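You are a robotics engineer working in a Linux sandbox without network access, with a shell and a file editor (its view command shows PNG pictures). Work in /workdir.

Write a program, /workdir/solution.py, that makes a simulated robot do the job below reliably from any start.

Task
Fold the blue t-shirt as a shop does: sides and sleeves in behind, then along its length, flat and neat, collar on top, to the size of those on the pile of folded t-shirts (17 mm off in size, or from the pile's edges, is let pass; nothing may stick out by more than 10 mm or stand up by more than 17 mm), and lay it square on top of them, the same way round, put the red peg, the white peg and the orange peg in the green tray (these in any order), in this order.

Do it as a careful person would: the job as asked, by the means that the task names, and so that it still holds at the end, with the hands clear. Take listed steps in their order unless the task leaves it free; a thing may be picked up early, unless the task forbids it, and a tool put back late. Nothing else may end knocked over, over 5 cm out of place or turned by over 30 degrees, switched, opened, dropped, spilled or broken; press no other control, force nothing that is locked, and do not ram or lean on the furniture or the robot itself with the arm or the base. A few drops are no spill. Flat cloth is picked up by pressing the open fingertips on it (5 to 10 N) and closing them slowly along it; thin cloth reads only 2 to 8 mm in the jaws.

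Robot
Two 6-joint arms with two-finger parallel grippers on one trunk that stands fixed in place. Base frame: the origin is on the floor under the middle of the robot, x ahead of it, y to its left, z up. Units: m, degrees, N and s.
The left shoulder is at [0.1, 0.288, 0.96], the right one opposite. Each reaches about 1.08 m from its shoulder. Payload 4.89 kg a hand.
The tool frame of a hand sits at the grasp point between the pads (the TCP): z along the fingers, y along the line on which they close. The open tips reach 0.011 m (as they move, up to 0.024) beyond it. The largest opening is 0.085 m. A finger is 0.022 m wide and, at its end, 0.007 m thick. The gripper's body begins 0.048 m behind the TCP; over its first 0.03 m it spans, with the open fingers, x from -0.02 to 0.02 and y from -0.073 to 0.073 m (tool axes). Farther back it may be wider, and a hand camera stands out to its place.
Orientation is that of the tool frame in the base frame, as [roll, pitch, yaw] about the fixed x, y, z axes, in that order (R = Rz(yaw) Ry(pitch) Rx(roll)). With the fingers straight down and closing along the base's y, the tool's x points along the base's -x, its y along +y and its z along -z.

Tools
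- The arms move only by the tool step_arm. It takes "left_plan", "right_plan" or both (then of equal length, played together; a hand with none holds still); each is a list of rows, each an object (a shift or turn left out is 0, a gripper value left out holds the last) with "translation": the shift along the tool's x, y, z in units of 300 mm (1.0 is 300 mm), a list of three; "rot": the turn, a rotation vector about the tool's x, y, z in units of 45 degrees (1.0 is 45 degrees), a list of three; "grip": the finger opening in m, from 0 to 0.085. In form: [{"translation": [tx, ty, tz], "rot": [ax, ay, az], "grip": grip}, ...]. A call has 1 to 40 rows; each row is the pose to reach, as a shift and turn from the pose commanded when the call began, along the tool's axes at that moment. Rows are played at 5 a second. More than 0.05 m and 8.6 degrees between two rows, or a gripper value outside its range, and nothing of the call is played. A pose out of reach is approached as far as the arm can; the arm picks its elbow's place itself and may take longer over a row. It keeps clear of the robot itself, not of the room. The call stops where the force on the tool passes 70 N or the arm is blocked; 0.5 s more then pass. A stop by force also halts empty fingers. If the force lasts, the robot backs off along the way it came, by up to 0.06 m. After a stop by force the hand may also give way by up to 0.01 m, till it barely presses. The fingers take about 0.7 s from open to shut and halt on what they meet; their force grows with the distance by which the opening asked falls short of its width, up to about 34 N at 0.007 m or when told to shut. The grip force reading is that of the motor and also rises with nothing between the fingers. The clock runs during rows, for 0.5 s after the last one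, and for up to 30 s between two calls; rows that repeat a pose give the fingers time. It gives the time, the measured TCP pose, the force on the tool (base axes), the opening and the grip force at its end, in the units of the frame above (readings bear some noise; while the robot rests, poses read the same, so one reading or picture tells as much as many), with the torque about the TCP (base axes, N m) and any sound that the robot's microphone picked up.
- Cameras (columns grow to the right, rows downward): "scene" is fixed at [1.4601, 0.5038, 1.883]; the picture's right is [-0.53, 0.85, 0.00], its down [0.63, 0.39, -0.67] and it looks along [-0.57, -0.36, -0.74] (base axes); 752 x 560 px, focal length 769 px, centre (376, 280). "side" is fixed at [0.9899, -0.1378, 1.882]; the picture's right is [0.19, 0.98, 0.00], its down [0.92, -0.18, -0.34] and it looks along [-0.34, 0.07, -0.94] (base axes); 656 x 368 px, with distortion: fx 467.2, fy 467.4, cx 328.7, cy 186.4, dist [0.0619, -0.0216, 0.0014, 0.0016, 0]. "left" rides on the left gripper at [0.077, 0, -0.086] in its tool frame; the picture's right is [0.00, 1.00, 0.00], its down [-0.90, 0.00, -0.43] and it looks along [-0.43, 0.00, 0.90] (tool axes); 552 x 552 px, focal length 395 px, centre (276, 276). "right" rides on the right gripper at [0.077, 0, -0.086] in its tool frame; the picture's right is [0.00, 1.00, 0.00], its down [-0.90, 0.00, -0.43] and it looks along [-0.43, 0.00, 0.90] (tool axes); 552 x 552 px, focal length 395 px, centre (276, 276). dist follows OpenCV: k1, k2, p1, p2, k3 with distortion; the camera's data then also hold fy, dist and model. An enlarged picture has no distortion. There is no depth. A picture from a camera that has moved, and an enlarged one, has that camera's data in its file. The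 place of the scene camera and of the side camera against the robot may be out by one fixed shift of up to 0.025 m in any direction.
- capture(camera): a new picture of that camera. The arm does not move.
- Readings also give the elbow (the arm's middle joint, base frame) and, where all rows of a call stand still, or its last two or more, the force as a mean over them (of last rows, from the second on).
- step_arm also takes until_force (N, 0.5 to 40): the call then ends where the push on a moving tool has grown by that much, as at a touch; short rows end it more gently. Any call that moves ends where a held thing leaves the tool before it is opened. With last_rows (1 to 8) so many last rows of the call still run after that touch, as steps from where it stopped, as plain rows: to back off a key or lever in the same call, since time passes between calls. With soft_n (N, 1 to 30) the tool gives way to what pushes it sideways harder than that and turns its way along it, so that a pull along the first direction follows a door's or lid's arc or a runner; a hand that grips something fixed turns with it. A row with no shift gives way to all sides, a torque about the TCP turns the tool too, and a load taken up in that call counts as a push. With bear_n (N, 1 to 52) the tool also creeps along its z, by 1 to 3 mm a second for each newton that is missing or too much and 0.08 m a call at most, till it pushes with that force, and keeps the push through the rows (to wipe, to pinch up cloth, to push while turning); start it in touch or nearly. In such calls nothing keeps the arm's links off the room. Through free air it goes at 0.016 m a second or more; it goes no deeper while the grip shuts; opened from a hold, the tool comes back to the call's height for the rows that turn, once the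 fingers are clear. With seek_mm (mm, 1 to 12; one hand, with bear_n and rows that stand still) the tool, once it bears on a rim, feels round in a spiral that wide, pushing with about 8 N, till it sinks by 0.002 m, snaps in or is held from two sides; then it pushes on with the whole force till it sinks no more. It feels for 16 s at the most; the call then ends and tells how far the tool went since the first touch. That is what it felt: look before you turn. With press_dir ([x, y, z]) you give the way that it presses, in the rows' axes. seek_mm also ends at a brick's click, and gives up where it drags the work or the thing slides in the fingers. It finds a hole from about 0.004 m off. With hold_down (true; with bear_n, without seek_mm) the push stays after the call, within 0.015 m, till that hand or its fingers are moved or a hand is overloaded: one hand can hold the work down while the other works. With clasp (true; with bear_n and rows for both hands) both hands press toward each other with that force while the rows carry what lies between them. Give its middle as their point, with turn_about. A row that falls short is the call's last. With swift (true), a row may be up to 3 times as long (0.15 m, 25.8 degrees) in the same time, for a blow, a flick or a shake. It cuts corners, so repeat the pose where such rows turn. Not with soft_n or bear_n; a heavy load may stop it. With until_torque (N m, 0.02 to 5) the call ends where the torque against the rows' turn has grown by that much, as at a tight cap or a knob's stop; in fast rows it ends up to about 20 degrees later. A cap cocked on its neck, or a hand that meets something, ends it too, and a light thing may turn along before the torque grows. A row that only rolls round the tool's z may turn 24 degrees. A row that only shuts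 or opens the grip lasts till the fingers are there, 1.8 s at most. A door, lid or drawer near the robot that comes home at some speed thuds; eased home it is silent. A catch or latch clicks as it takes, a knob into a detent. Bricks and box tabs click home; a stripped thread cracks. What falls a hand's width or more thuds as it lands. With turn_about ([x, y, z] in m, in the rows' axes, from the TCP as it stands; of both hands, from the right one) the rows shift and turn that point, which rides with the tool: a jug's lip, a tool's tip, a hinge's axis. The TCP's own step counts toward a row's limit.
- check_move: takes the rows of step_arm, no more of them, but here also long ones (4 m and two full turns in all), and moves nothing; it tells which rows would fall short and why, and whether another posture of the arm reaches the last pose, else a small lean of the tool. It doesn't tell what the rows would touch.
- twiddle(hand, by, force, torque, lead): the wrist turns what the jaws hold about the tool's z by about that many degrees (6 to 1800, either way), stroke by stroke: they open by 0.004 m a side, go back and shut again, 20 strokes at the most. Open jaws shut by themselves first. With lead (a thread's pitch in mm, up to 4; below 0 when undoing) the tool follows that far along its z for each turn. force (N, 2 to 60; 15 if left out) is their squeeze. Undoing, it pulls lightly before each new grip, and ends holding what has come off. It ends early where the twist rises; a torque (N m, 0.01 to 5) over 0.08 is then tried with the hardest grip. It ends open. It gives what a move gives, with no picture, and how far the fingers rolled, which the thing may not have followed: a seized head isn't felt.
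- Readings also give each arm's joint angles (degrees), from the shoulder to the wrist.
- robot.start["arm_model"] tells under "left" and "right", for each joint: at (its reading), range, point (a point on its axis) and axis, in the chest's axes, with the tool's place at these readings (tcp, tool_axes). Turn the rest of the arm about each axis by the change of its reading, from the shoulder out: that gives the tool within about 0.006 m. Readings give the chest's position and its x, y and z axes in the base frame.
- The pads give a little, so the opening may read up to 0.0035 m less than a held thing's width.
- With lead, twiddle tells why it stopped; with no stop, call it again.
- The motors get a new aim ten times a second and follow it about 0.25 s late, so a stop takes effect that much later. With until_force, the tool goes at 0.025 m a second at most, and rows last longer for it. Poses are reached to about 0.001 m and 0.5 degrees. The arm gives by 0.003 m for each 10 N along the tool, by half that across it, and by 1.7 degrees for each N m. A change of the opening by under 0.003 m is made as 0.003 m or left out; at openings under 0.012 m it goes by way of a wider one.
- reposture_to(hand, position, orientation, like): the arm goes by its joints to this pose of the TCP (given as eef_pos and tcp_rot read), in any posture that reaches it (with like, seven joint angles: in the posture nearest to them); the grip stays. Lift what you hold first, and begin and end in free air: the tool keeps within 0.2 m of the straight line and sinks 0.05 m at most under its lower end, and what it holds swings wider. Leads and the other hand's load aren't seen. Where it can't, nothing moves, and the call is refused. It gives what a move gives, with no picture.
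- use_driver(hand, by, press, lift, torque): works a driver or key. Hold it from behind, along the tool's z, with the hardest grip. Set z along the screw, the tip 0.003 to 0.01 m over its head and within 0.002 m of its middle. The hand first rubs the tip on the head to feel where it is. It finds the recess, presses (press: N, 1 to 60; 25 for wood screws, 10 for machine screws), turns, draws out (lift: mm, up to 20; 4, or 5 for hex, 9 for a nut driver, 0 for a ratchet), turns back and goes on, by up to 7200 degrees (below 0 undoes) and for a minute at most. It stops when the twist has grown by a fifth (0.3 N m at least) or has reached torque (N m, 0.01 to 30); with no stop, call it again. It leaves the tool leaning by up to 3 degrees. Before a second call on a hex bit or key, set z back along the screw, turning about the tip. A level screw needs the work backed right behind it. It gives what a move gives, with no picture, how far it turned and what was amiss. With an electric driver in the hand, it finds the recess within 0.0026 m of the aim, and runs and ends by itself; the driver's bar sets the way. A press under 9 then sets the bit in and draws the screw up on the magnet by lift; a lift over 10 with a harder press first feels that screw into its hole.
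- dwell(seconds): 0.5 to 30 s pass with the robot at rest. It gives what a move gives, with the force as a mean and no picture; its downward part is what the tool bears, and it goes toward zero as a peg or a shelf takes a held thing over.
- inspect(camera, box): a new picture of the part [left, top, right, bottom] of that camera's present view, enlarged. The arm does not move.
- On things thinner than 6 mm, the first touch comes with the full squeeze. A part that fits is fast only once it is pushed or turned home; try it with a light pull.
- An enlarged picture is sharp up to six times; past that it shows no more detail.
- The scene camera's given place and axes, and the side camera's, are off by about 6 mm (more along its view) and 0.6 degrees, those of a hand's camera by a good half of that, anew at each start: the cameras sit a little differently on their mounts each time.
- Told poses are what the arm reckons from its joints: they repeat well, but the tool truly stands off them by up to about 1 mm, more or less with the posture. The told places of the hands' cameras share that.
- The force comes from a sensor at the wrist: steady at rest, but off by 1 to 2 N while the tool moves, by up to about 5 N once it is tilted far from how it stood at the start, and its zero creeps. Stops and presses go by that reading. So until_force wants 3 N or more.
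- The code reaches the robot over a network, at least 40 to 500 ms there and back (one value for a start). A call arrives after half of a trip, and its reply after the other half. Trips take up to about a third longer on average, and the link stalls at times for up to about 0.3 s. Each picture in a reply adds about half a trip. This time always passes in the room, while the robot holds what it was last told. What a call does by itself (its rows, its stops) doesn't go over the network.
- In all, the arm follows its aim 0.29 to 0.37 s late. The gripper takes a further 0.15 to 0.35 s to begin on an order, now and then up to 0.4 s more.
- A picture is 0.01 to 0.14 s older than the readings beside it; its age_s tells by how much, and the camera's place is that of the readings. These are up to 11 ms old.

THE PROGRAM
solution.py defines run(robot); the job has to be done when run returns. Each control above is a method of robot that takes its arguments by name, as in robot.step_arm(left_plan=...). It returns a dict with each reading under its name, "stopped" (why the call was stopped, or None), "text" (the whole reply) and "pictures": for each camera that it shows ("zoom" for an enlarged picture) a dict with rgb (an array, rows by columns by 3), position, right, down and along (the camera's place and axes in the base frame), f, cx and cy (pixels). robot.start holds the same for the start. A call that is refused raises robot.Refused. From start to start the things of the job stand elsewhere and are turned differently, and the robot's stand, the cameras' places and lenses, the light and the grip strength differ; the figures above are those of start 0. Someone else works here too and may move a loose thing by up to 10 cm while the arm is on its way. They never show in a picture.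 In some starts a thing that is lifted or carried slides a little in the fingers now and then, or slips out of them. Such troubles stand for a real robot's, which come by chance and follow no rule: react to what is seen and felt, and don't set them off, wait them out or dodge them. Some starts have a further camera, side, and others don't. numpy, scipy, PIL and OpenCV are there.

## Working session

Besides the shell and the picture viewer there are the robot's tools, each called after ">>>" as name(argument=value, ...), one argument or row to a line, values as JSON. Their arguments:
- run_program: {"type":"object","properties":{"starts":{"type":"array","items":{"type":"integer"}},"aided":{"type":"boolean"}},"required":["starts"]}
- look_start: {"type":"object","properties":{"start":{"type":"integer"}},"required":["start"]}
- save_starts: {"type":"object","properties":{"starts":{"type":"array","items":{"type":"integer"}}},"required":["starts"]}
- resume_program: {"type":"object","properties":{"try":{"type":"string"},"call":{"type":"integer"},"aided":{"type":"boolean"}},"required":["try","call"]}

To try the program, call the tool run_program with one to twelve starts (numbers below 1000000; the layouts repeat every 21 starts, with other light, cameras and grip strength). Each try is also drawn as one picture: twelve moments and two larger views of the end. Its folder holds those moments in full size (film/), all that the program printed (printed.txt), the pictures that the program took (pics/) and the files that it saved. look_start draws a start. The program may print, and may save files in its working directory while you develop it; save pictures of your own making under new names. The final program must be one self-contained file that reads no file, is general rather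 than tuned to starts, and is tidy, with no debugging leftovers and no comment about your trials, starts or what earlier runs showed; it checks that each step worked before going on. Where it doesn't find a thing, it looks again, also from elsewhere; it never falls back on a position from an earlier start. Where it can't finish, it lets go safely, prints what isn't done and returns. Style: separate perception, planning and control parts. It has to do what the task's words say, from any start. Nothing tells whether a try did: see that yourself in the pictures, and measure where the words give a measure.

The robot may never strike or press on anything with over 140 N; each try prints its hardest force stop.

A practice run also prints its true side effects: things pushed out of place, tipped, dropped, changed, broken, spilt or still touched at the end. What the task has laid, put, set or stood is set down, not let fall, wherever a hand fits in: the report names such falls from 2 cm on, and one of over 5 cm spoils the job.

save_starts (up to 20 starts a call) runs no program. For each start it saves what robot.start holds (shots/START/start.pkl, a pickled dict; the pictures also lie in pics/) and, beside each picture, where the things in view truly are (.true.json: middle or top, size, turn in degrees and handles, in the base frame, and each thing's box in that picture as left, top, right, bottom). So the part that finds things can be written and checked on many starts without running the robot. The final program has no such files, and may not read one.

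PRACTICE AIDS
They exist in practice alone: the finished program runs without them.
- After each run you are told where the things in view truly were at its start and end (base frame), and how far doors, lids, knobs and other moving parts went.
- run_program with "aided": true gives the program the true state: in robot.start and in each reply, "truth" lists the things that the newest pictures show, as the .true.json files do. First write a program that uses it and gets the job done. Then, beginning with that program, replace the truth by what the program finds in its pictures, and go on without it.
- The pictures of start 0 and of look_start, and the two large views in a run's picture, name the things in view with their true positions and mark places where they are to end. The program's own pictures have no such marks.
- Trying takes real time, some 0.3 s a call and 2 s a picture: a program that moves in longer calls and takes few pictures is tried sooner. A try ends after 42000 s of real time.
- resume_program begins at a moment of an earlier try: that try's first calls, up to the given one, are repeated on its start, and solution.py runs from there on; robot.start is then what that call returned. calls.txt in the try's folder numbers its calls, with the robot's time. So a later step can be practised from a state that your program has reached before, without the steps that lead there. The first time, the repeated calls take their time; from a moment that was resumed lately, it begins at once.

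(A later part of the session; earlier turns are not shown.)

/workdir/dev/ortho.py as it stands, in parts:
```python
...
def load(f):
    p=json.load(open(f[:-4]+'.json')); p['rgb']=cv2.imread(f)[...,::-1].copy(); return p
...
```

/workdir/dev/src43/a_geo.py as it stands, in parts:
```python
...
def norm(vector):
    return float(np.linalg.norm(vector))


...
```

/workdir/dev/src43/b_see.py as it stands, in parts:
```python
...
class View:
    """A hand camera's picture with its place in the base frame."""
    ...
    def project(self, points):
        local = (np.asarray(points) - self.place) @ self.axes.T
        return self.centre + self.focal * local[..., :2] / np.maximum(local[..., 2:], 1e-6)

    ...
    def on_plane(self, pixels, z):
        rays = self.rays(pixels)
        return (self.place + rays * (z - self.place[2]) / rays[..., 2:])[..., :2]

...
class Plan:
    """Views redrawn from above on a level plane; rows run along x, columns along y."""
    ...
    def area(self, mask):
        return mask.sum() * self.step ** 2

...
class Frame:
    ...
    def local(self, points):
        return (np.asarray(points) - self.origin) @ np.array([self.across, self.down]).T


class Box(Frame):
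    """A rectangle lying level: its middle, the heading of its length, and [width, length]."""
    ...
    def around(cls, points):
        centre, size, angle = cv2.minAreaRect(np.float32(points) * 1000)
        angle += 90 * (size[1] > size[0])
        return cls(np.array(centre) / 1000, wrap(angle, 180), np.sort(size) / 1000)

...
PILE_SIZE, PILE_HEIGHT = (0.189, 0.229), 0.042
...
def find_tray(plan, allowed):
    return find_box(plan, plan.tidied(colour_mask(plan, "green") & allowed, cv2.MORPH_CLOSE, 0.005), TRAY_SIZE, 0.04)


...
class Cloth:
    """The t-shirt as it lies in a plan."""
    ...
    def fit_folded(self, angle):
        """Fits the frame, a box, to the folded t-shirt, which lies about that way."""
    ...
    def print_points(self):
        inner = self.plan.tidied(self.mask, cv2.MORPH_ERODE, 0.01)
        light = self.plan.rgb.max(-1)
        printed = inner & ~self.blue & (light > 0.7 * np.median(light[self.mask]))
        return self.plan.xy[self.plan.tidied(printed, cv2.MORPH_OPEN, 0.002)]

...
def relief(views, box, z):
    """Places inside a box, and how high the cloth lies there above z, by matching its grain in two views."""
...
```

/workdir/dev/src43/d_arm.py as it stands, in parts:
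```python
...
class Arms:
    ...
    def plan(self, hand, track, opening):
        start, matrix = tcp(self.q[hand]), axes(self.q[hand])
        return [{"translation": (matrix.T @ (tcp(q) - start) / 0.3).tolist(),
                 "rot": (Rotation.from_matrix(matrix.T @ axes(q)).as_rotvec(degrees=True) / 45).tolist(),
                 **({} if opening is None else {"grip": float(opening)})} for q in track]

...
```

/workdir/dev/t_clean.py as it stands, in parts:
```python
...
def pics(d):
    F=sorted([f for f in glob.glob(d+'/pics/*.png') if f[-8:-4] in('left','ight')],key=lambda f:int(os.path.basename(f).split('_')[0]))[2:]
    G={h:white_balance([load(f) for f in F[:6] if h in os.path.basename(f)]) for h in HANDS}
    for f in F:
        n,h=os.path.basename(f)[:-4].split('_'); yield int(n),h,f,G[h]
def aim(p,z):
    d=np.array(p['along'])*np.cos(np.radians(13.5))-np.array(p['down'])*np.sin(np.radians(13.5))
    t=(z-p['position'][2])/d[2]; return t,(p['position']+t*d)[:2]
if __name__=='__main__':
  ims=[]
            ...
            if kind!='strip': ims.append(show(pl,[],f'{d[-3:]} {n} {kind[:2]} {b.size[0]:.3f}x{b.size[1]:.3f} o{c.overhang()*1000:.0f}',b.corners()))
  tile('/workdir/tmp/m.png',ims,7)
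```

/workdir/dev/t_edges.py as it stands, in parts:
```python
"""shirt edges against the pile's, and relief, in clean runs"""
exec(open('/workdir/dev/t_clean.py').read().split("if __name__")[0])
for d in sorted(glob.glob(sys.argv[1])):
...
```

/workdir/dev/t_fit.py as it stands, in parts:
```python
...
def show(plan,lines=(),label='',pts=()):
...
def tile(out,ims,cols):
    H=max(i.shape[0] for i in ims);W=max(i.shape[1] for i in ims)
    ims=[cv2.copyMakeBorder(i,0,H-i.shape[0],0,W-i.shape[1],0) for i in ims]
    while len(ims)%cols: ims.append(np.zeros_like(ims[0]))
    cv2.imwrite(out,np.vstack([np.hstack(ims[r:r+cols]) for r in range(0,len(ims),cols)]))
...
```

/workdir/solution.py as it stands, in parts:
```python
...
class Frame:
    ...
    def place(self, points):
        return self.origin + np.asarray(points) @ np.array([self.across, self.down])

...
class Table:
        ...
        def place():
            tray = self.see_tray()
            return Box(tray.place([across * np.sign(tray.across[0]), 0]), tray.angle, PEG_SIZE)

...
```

View /workdir/tmp/m2.png

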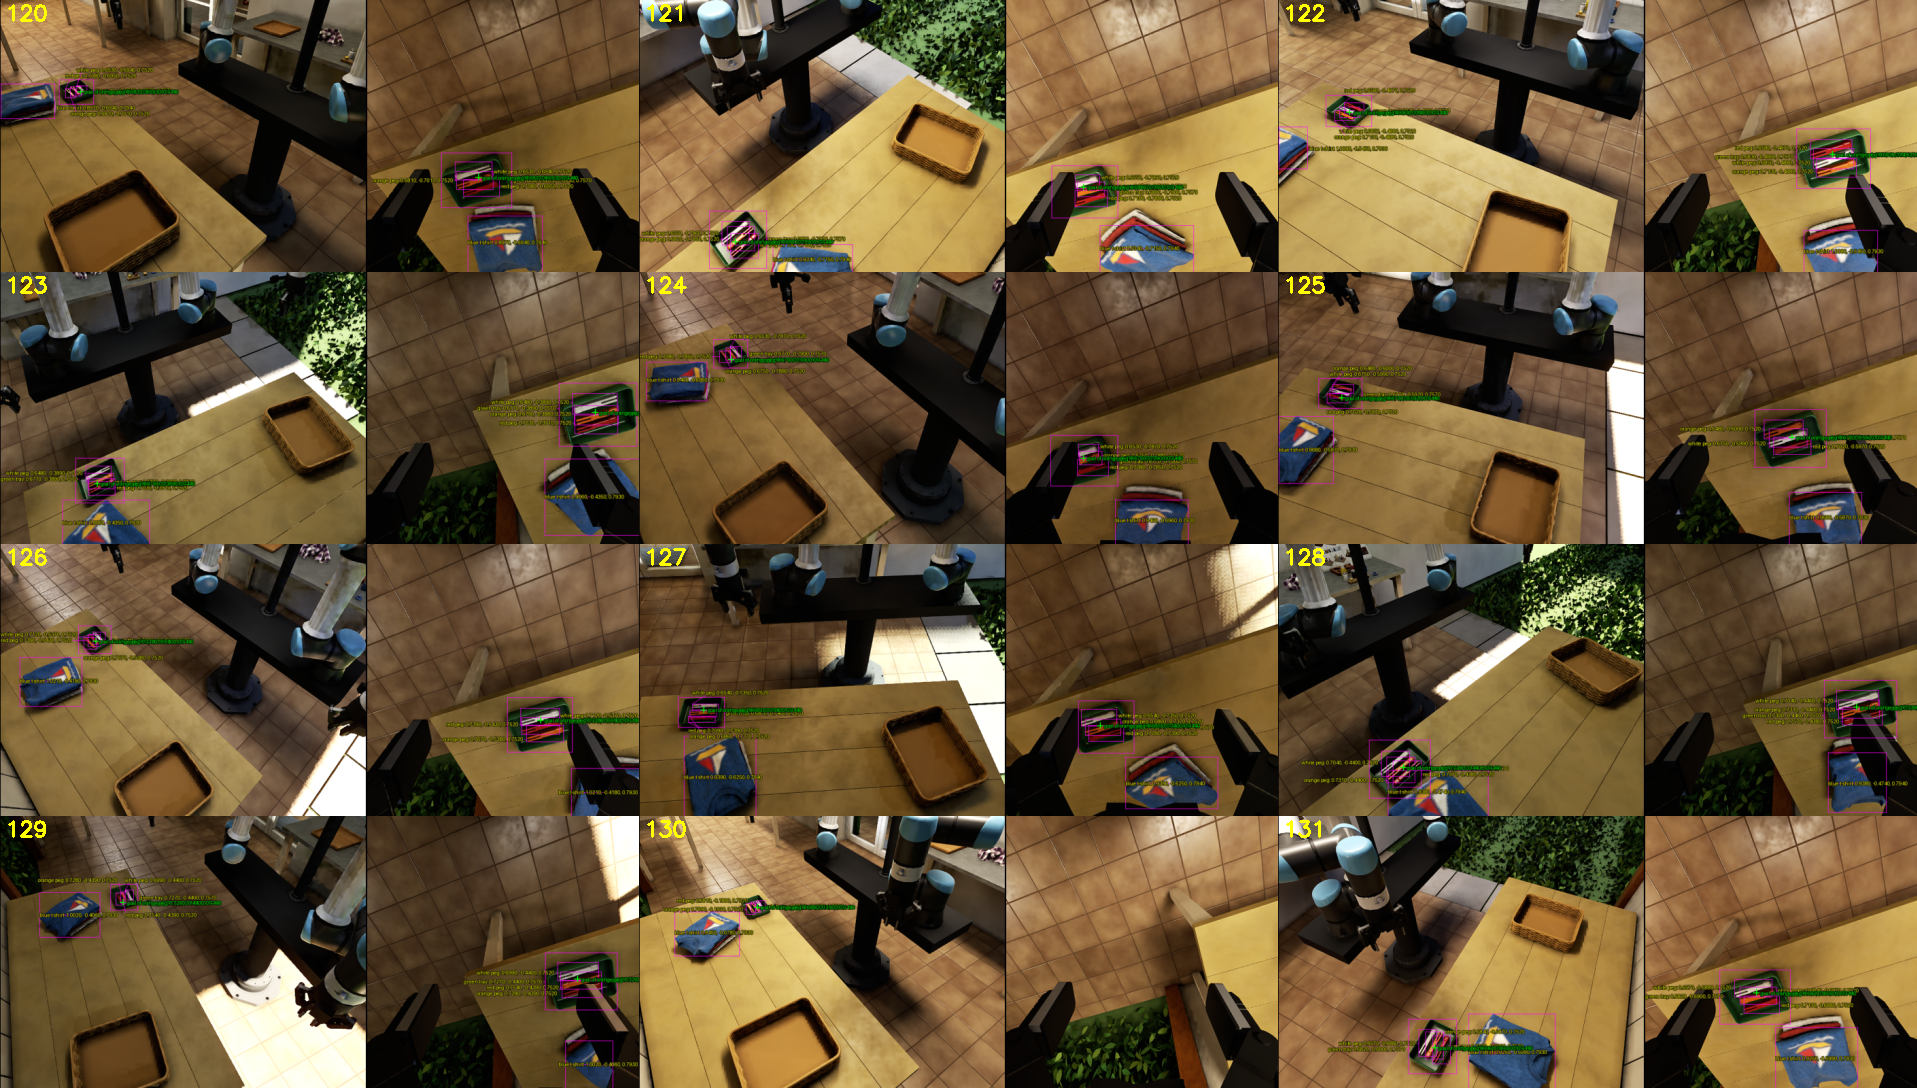

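```bash
cd /workdir; cat > dev/t_129.py <<'E'
exec(open('/workdir/dev/t_clean.py').read().split("if __name__")[0])
rows=[]
for s,n0,xy,ang,crop in ((129,366,(0.766,-0.202),266,(95,700,215,790)),(130,601,(0.715,0.033),268,(90,730,210,820)),(124,333,(0.715,-0.192),269,(50,720,170,810))):
    d=f'/workdir/runs/043_start{s}'; P=list(pics(d)); k=[p[0] for p in P].index(n0)
    views=[View(load(f),g) for n,h,f,g in P[k-2:k]]; b=Box(xy,ang,np.array(PILE_SIZE)+0.02)
    pl,H=relief(views,b,0.782); plan=Plan(views[:1],xy,0.8,0.15,0.001)
    hm=np.zeros((100,100)); c=np.round((pl-plan.corner)/0.003).astype(int); hm[c[:,0],c[:,1]]=H
    print(s,np.percentile(H,[50,90,99,99.5,100]),(H>np.median(H)+0.015).sum(),b.local(pl[H>np.median(H)+0.015])[:8])
    col=cv2.applyColorMap(np.clip(hm/0.045*255,0,255).astype('u1'),cv2.COLORMAP_JET)
    film=cv2.imread(d+'/film.png')[crop[1]:crop[3],crop[0]:crop[2]]
    rows.append(np.hstack([cv2.resize((255*(plan.rgb[...,::-1]/255.)**0.6).astype('u1'),(360,360)),cv2.resize(col,(360,360),interpolation=0),cv2.resize((255*(film/255.)**0.6).astype('u1'),(480,360),interpolation=cv2.INTER_CUBIC)]))
cv2.imwrite('/workdir/tmp/m.png',np.vstack(rows))
E
python dev/t_129.py
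```

```text
129 [0.02  0.026 0.031 0.033 0.04 ] 7 [[-0.09   0.009]
 [-0.09   0.006]
 [-0.09   0.003]
 [-0.087  0.009]
 [-0.087  0.006]
 [-0.087  0.003]
 [-0.084  0.006]]
130 [0.026 0.033 0.038 0.038 0.039] 0 []
124 [0.016 0.025 0.03  0.03  0.031] 17 [[-0.091 -0.04 ]
 [-0.088 -0.037]
 [-0.088 -0.04 ]
 [-0.088 -0.043]
 [-0.085 -0.035]
 [-0.085 -0.038]
 [-0.085 -0.041]
 [-0.085 -0.044]]
```

View /workdir/tmp/m.png

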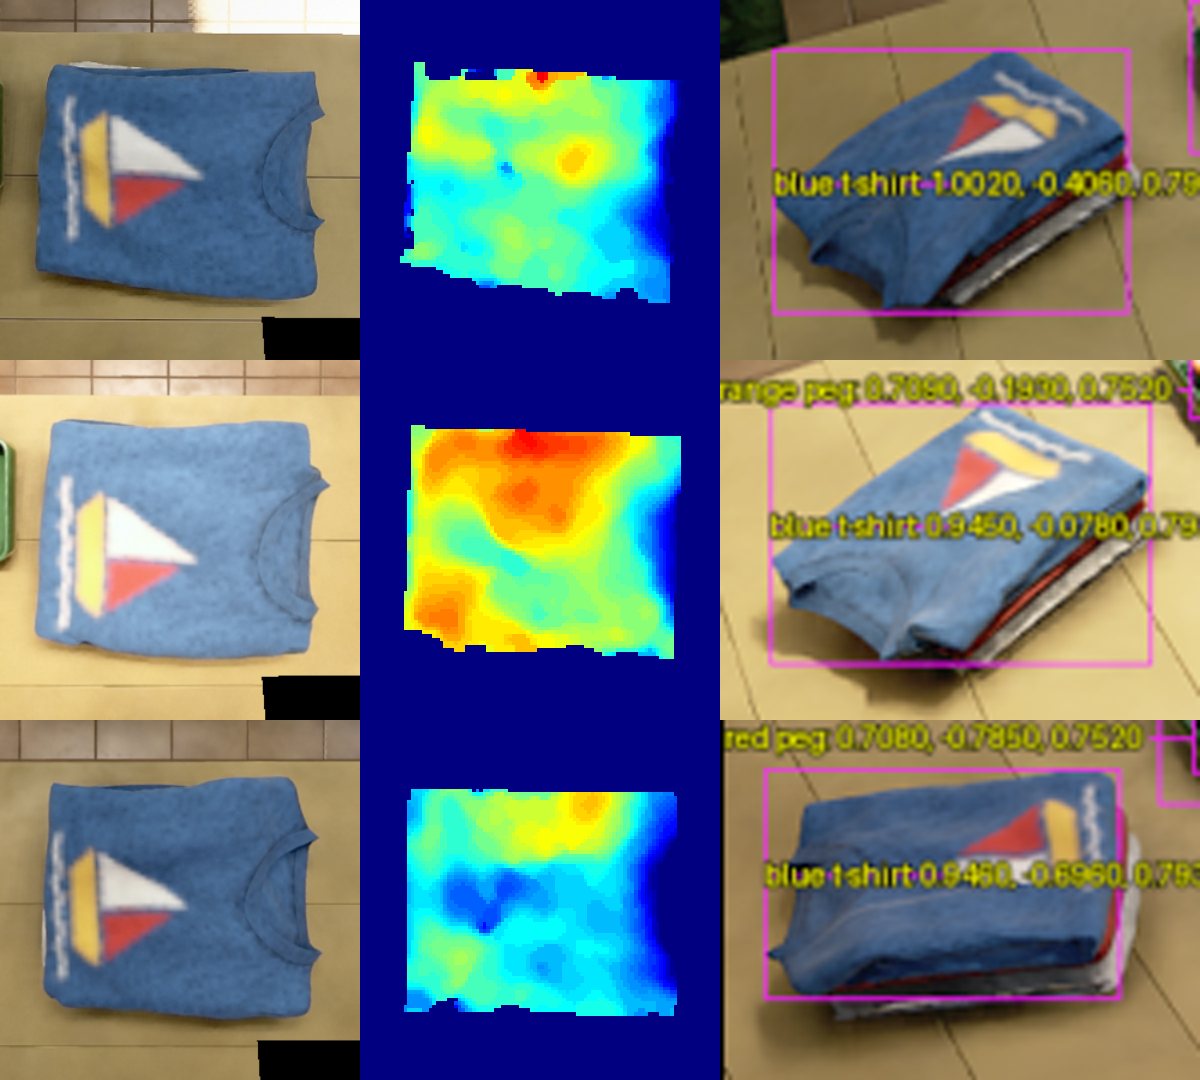

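```bash
cd /workdir; cat > dev/t_true_len.py <<'E'
exec(open('/workdir/dev/t_clean.py').read().split("if __name__")[0])
T={120:((1.021,-.707,.78),(.681,-.693)),121:((1.025,-.653,.78),(.68,-.79)),122:((1.126,-.539,.783),(.683,-.49)),123:((1.018,-.392,.783),(.677,-.389)),124:((1.056,-.747,.777),(.677,-.79)),125:((1.089,-.595,.783),(.677,-.592)),126:((1.15,-.442,.781),(.734,-.54)),127:((1.052,-.579,.777),(.681,-.74)),128:((1.054,-.494,.783),(.73,-.44)),129:((1.106,-.338,.764),(.727,-.44)),130:((1.056,-.025,.778),(.68,-.19)),131:((1.052,-.589,.777),(.682,-.69))}
ims=[]
for s,(top,tray) in T.items():
    P=list(pics(f'/workdir/runs/043_start{s}'))[-45:]; tb=None
    for n,h,f,g in P:
        p=json.load(open(f[:-4]+'.json')); t,xy=aim(p,0.794)
        if abs(t-0.361)<0.006 and xy[0]>0.85:
            c1=Cloth(Plan([View(load(f),g)],xy,0.796,0.27,0.0015),True)
            if c1.plan.area(c1.mask)>0.025: c=c1
        t,xy=aim(p,0.771)
        if h=='right' and abs(t-0.28)<0.004 and norm(xy-tray)<0.03: last=(f,g,xy)
    pl=Plan([View(load(last[0]),last[1])],last[2],0.771,0.2,0.001); tb=find_tray(pl,pl.seen)[0]
    b=Box.around(c.points); c.fit_folded(b.angle+180*(b.local(c.print_points().mean(0))[1]<0)); b=c.frame; v=c.plan.views[0]
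    err=tb.origin-tray; seen=v.on_plane(v.project(np.r_[top[:2]+err,top[2]]),0.796)
    print(s,'cam err',(err*1000).round(),'tray size',tb.size,'length to true collar',round(b.size[1]/2-b.local(top[:2]+err)[1],3),'collar point vs fitted end',round(-b.local(seen)[1]-b.size[1]/2,3))
    ims.append(show(Plan([v],b.origin,0.796,0.16,0.0011),[],str(s),[seen]))
tile('/workdir/tmp/m.png',ims,6)
E
python dev/t_true_len.py
```

```text
120 cam err [ 0. -1.] tray size [0.113 0.152] length to true collar 0.233 collar point vs fitted end -0.005
121 cam err [2. 3.] tray size [0.113 0.152] length to true collar -0.0 collar point vs fitted end -0.2
122 cam err [ 3. -2.] tray size [0.112 0.152] length to true collar -0.003 collar point vs fitted end -0.208
123 cam err [ 0. -1.] tray size [0.114 0.153] length to true collar -0.006 collar point vs fitted end -0.217
124 cam err [3. 2.] tray size [0.109 0.15 ] length to true collar 0.227 collar point vs fitted end -0.006
125 cam err [-3. -4.] tray size [0.112 0.151] length to true collar -0.007 collar point vs fitted end -0.218
126 cam err [ 3. -3.] tray size [0.114 0.153] length to true collar 0.241 collar point vs fitted end -0.014
127 cam err [-0.  4.] tray size [0.112 0.149] length to true collar -0.011 collar point vs fitted end -0.214
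128 cam err [-1.  1.] tray size [0.114 0.152] length to true collar -0.008 collar point vs fitted end -0.209
129 cam err [-1.  3.] tray size [0.113 0.152] length to true collar 0.234 collar point vs fitted end -0.014
130 cam err [ 1. -0.] tray size [0.11  0.149] length to true collar 0.227 collar point vs fitted end -0.006
131 cam err [3. 0.] tray size [0.112 0.15 ] length to true collar -0.007 collar point vs fitted end -0.223/workdir/dev/t_true_len.py:14: RuntimeWarning: Mean of empty slice.
  b=Box.around(c.points); c.fit_folded(b.angle+180*(b.local(c.print_points().mean(0))[1]<0)); b=c.frame; v=c.plan.views[0]
numpy/_core/_methods.py:136: RuntimeWarning: invalid value encountered in divide
  ret = um.true_divide(
```

View /workdir/tmp/m.png

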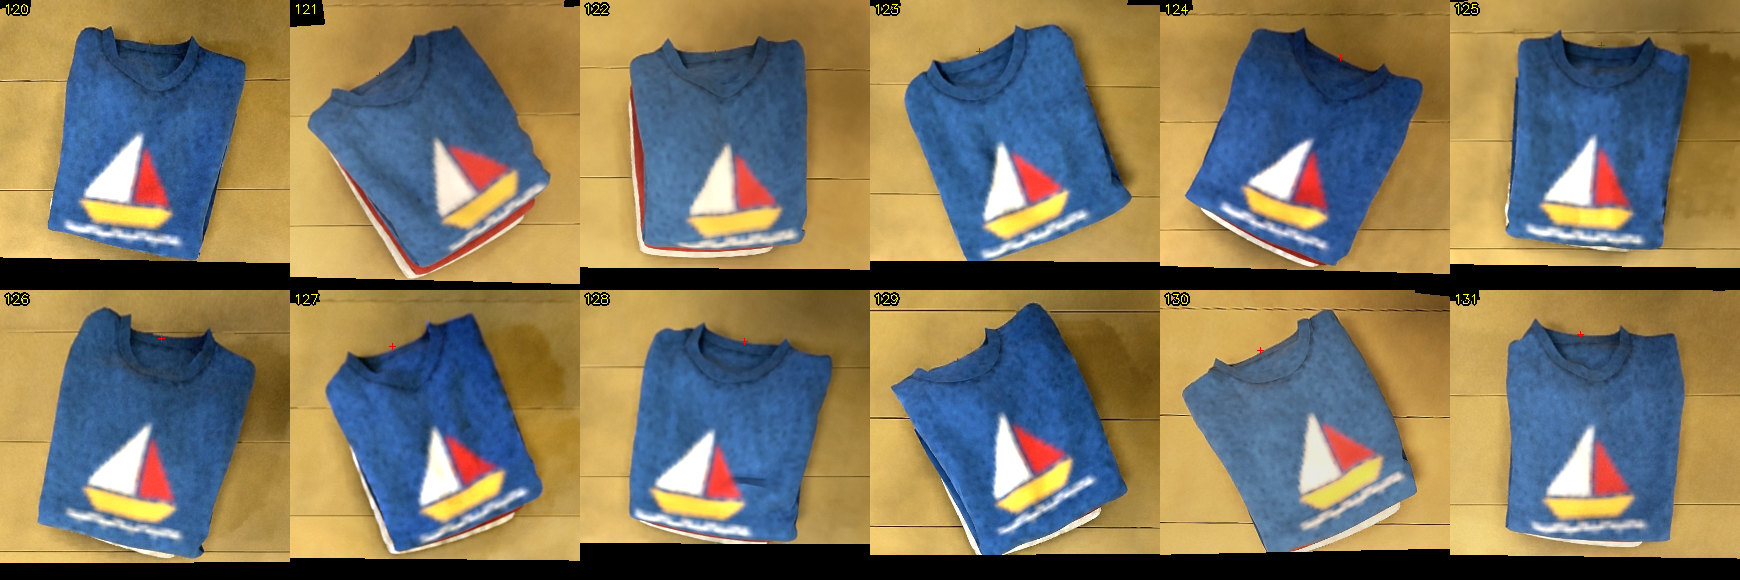

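```bash
cd /workdir; cat > dev/t_tips.py <<'E'
exec(open('/workdir/dev/t_clean.py').read().split("if __name__")[0])
N={120:283,121:369,122:1351,123:334,124:333,125:385,126:310,127:250,128:647,129:366,130:601,131:305}
for s,n0 in N.items():
    P=list(pics(f'/workdir/runs/043_start{s}')); k=[p[0] for p in P].index(n0)
    V=[View(load(f),g) for n,h,f,g in P[k-2:k+1]]; xy=aim(json.load(open(P[k][2][:-4]+'.json')),0.796)[1]
    c=Cloth(Plan(V[2:],xy,0.796,0.2,0.0015),True); c.fit_folded(270); b=c.frame
    C=[Cloth(Plan([v],xy,0.796,0.17,0.0005),True) for v in V[:2]]; out=[]
    for a,w,sg in ((0.055,0.035,-1),(-0.055,0.035,-1),(0,0.07,1)):
        e=[]
        for cc in C:
            l=b.local(cc.points); l=l[np.abs(l[:,0]-a)<w]; e.append(sg*np.sort(sg*l[:,1])[-8])
        cam=[b.local(v.place[:2])[1] for v in V[:2]]; H=[v.place[2]-0.796 for v in V[:2]]
        sl=[(e[i]-cam[i])/H[i] for i in (0,1)]; dz=(e[1]-e[0])/(sl[0]-sl[1]); out.append((e[0]+sl[0]*dz,0.796-dz))
    out=np.array(out); print(s,'top view',round(b.size[1],3),'ends',out[:,0],'z',out[:,1],'full length',round(out[2,0]-out[:2,0].min(),3))
E
python dev/t_tips.py; cmp solution.py dev/src43/solution.txt && echo same; cat runs/043*/printed.txt | sort | uniq -c
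```

```text
120 top view 0.231 ends [-0.129 -0.121  0.116] z [0.787 0.79  0.804] full length 0.244
121 top view 0.215 ends [-0.111 -0.114  0.107] z [0.79  0.792 0.803] full length 0.221
122 top view 0.222 ends [-0.119 -0.112  0.11 ] z [0.789 0.798 0.805] full length 0.229
123 top view 0.229 ends [-0.12  -0.118  0.115] z [0.789 0.787 0.8  ] full length 0.235
124 top view 0.226 ends [-0.125 -0.118  0.114] z [0.777 0.785 0.8  ] full length 0.239
125 top view 0.229 ends [-0.123 -0.118  0.116] z [0.786 0.788 0.798] full length 0.239
126 top view 0.243 ends [-0.127 -0.121  0.121] z [0.799 0.8   0.804] full length 0.248
127 top view 0.224 ends [-0.122 -0.117  0.112] z [0.779 0.792 0.798] full length 0.234
128 top view 0.22 ends [-0.117 -0.114  0.109] z [0.789 0.794 0.804] full length 0.226
129 top view 0.234 ends [-0.132 -0.127  0.12 ] z [0.772 0.771 0.796] full length 0.252
130 top view 0.233 ends [-0.119 -0.125  0.115] z [0.789 0.786 0.808] full length 0.24
131 top view 0.227 ends [-0.126 -0.117  0.115] z [0.779 0.801 0.804] full length 0.241
same
      2 Beginning anew, as the t-shirt does not lie square on the pile.
      2 Beginning anew, as the t-shirt is not folded neatly to size.
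      1 Trying again, as the first side is not folded straight.
      7 Trying again, as the t-shirt is not folded neatly to size.
```

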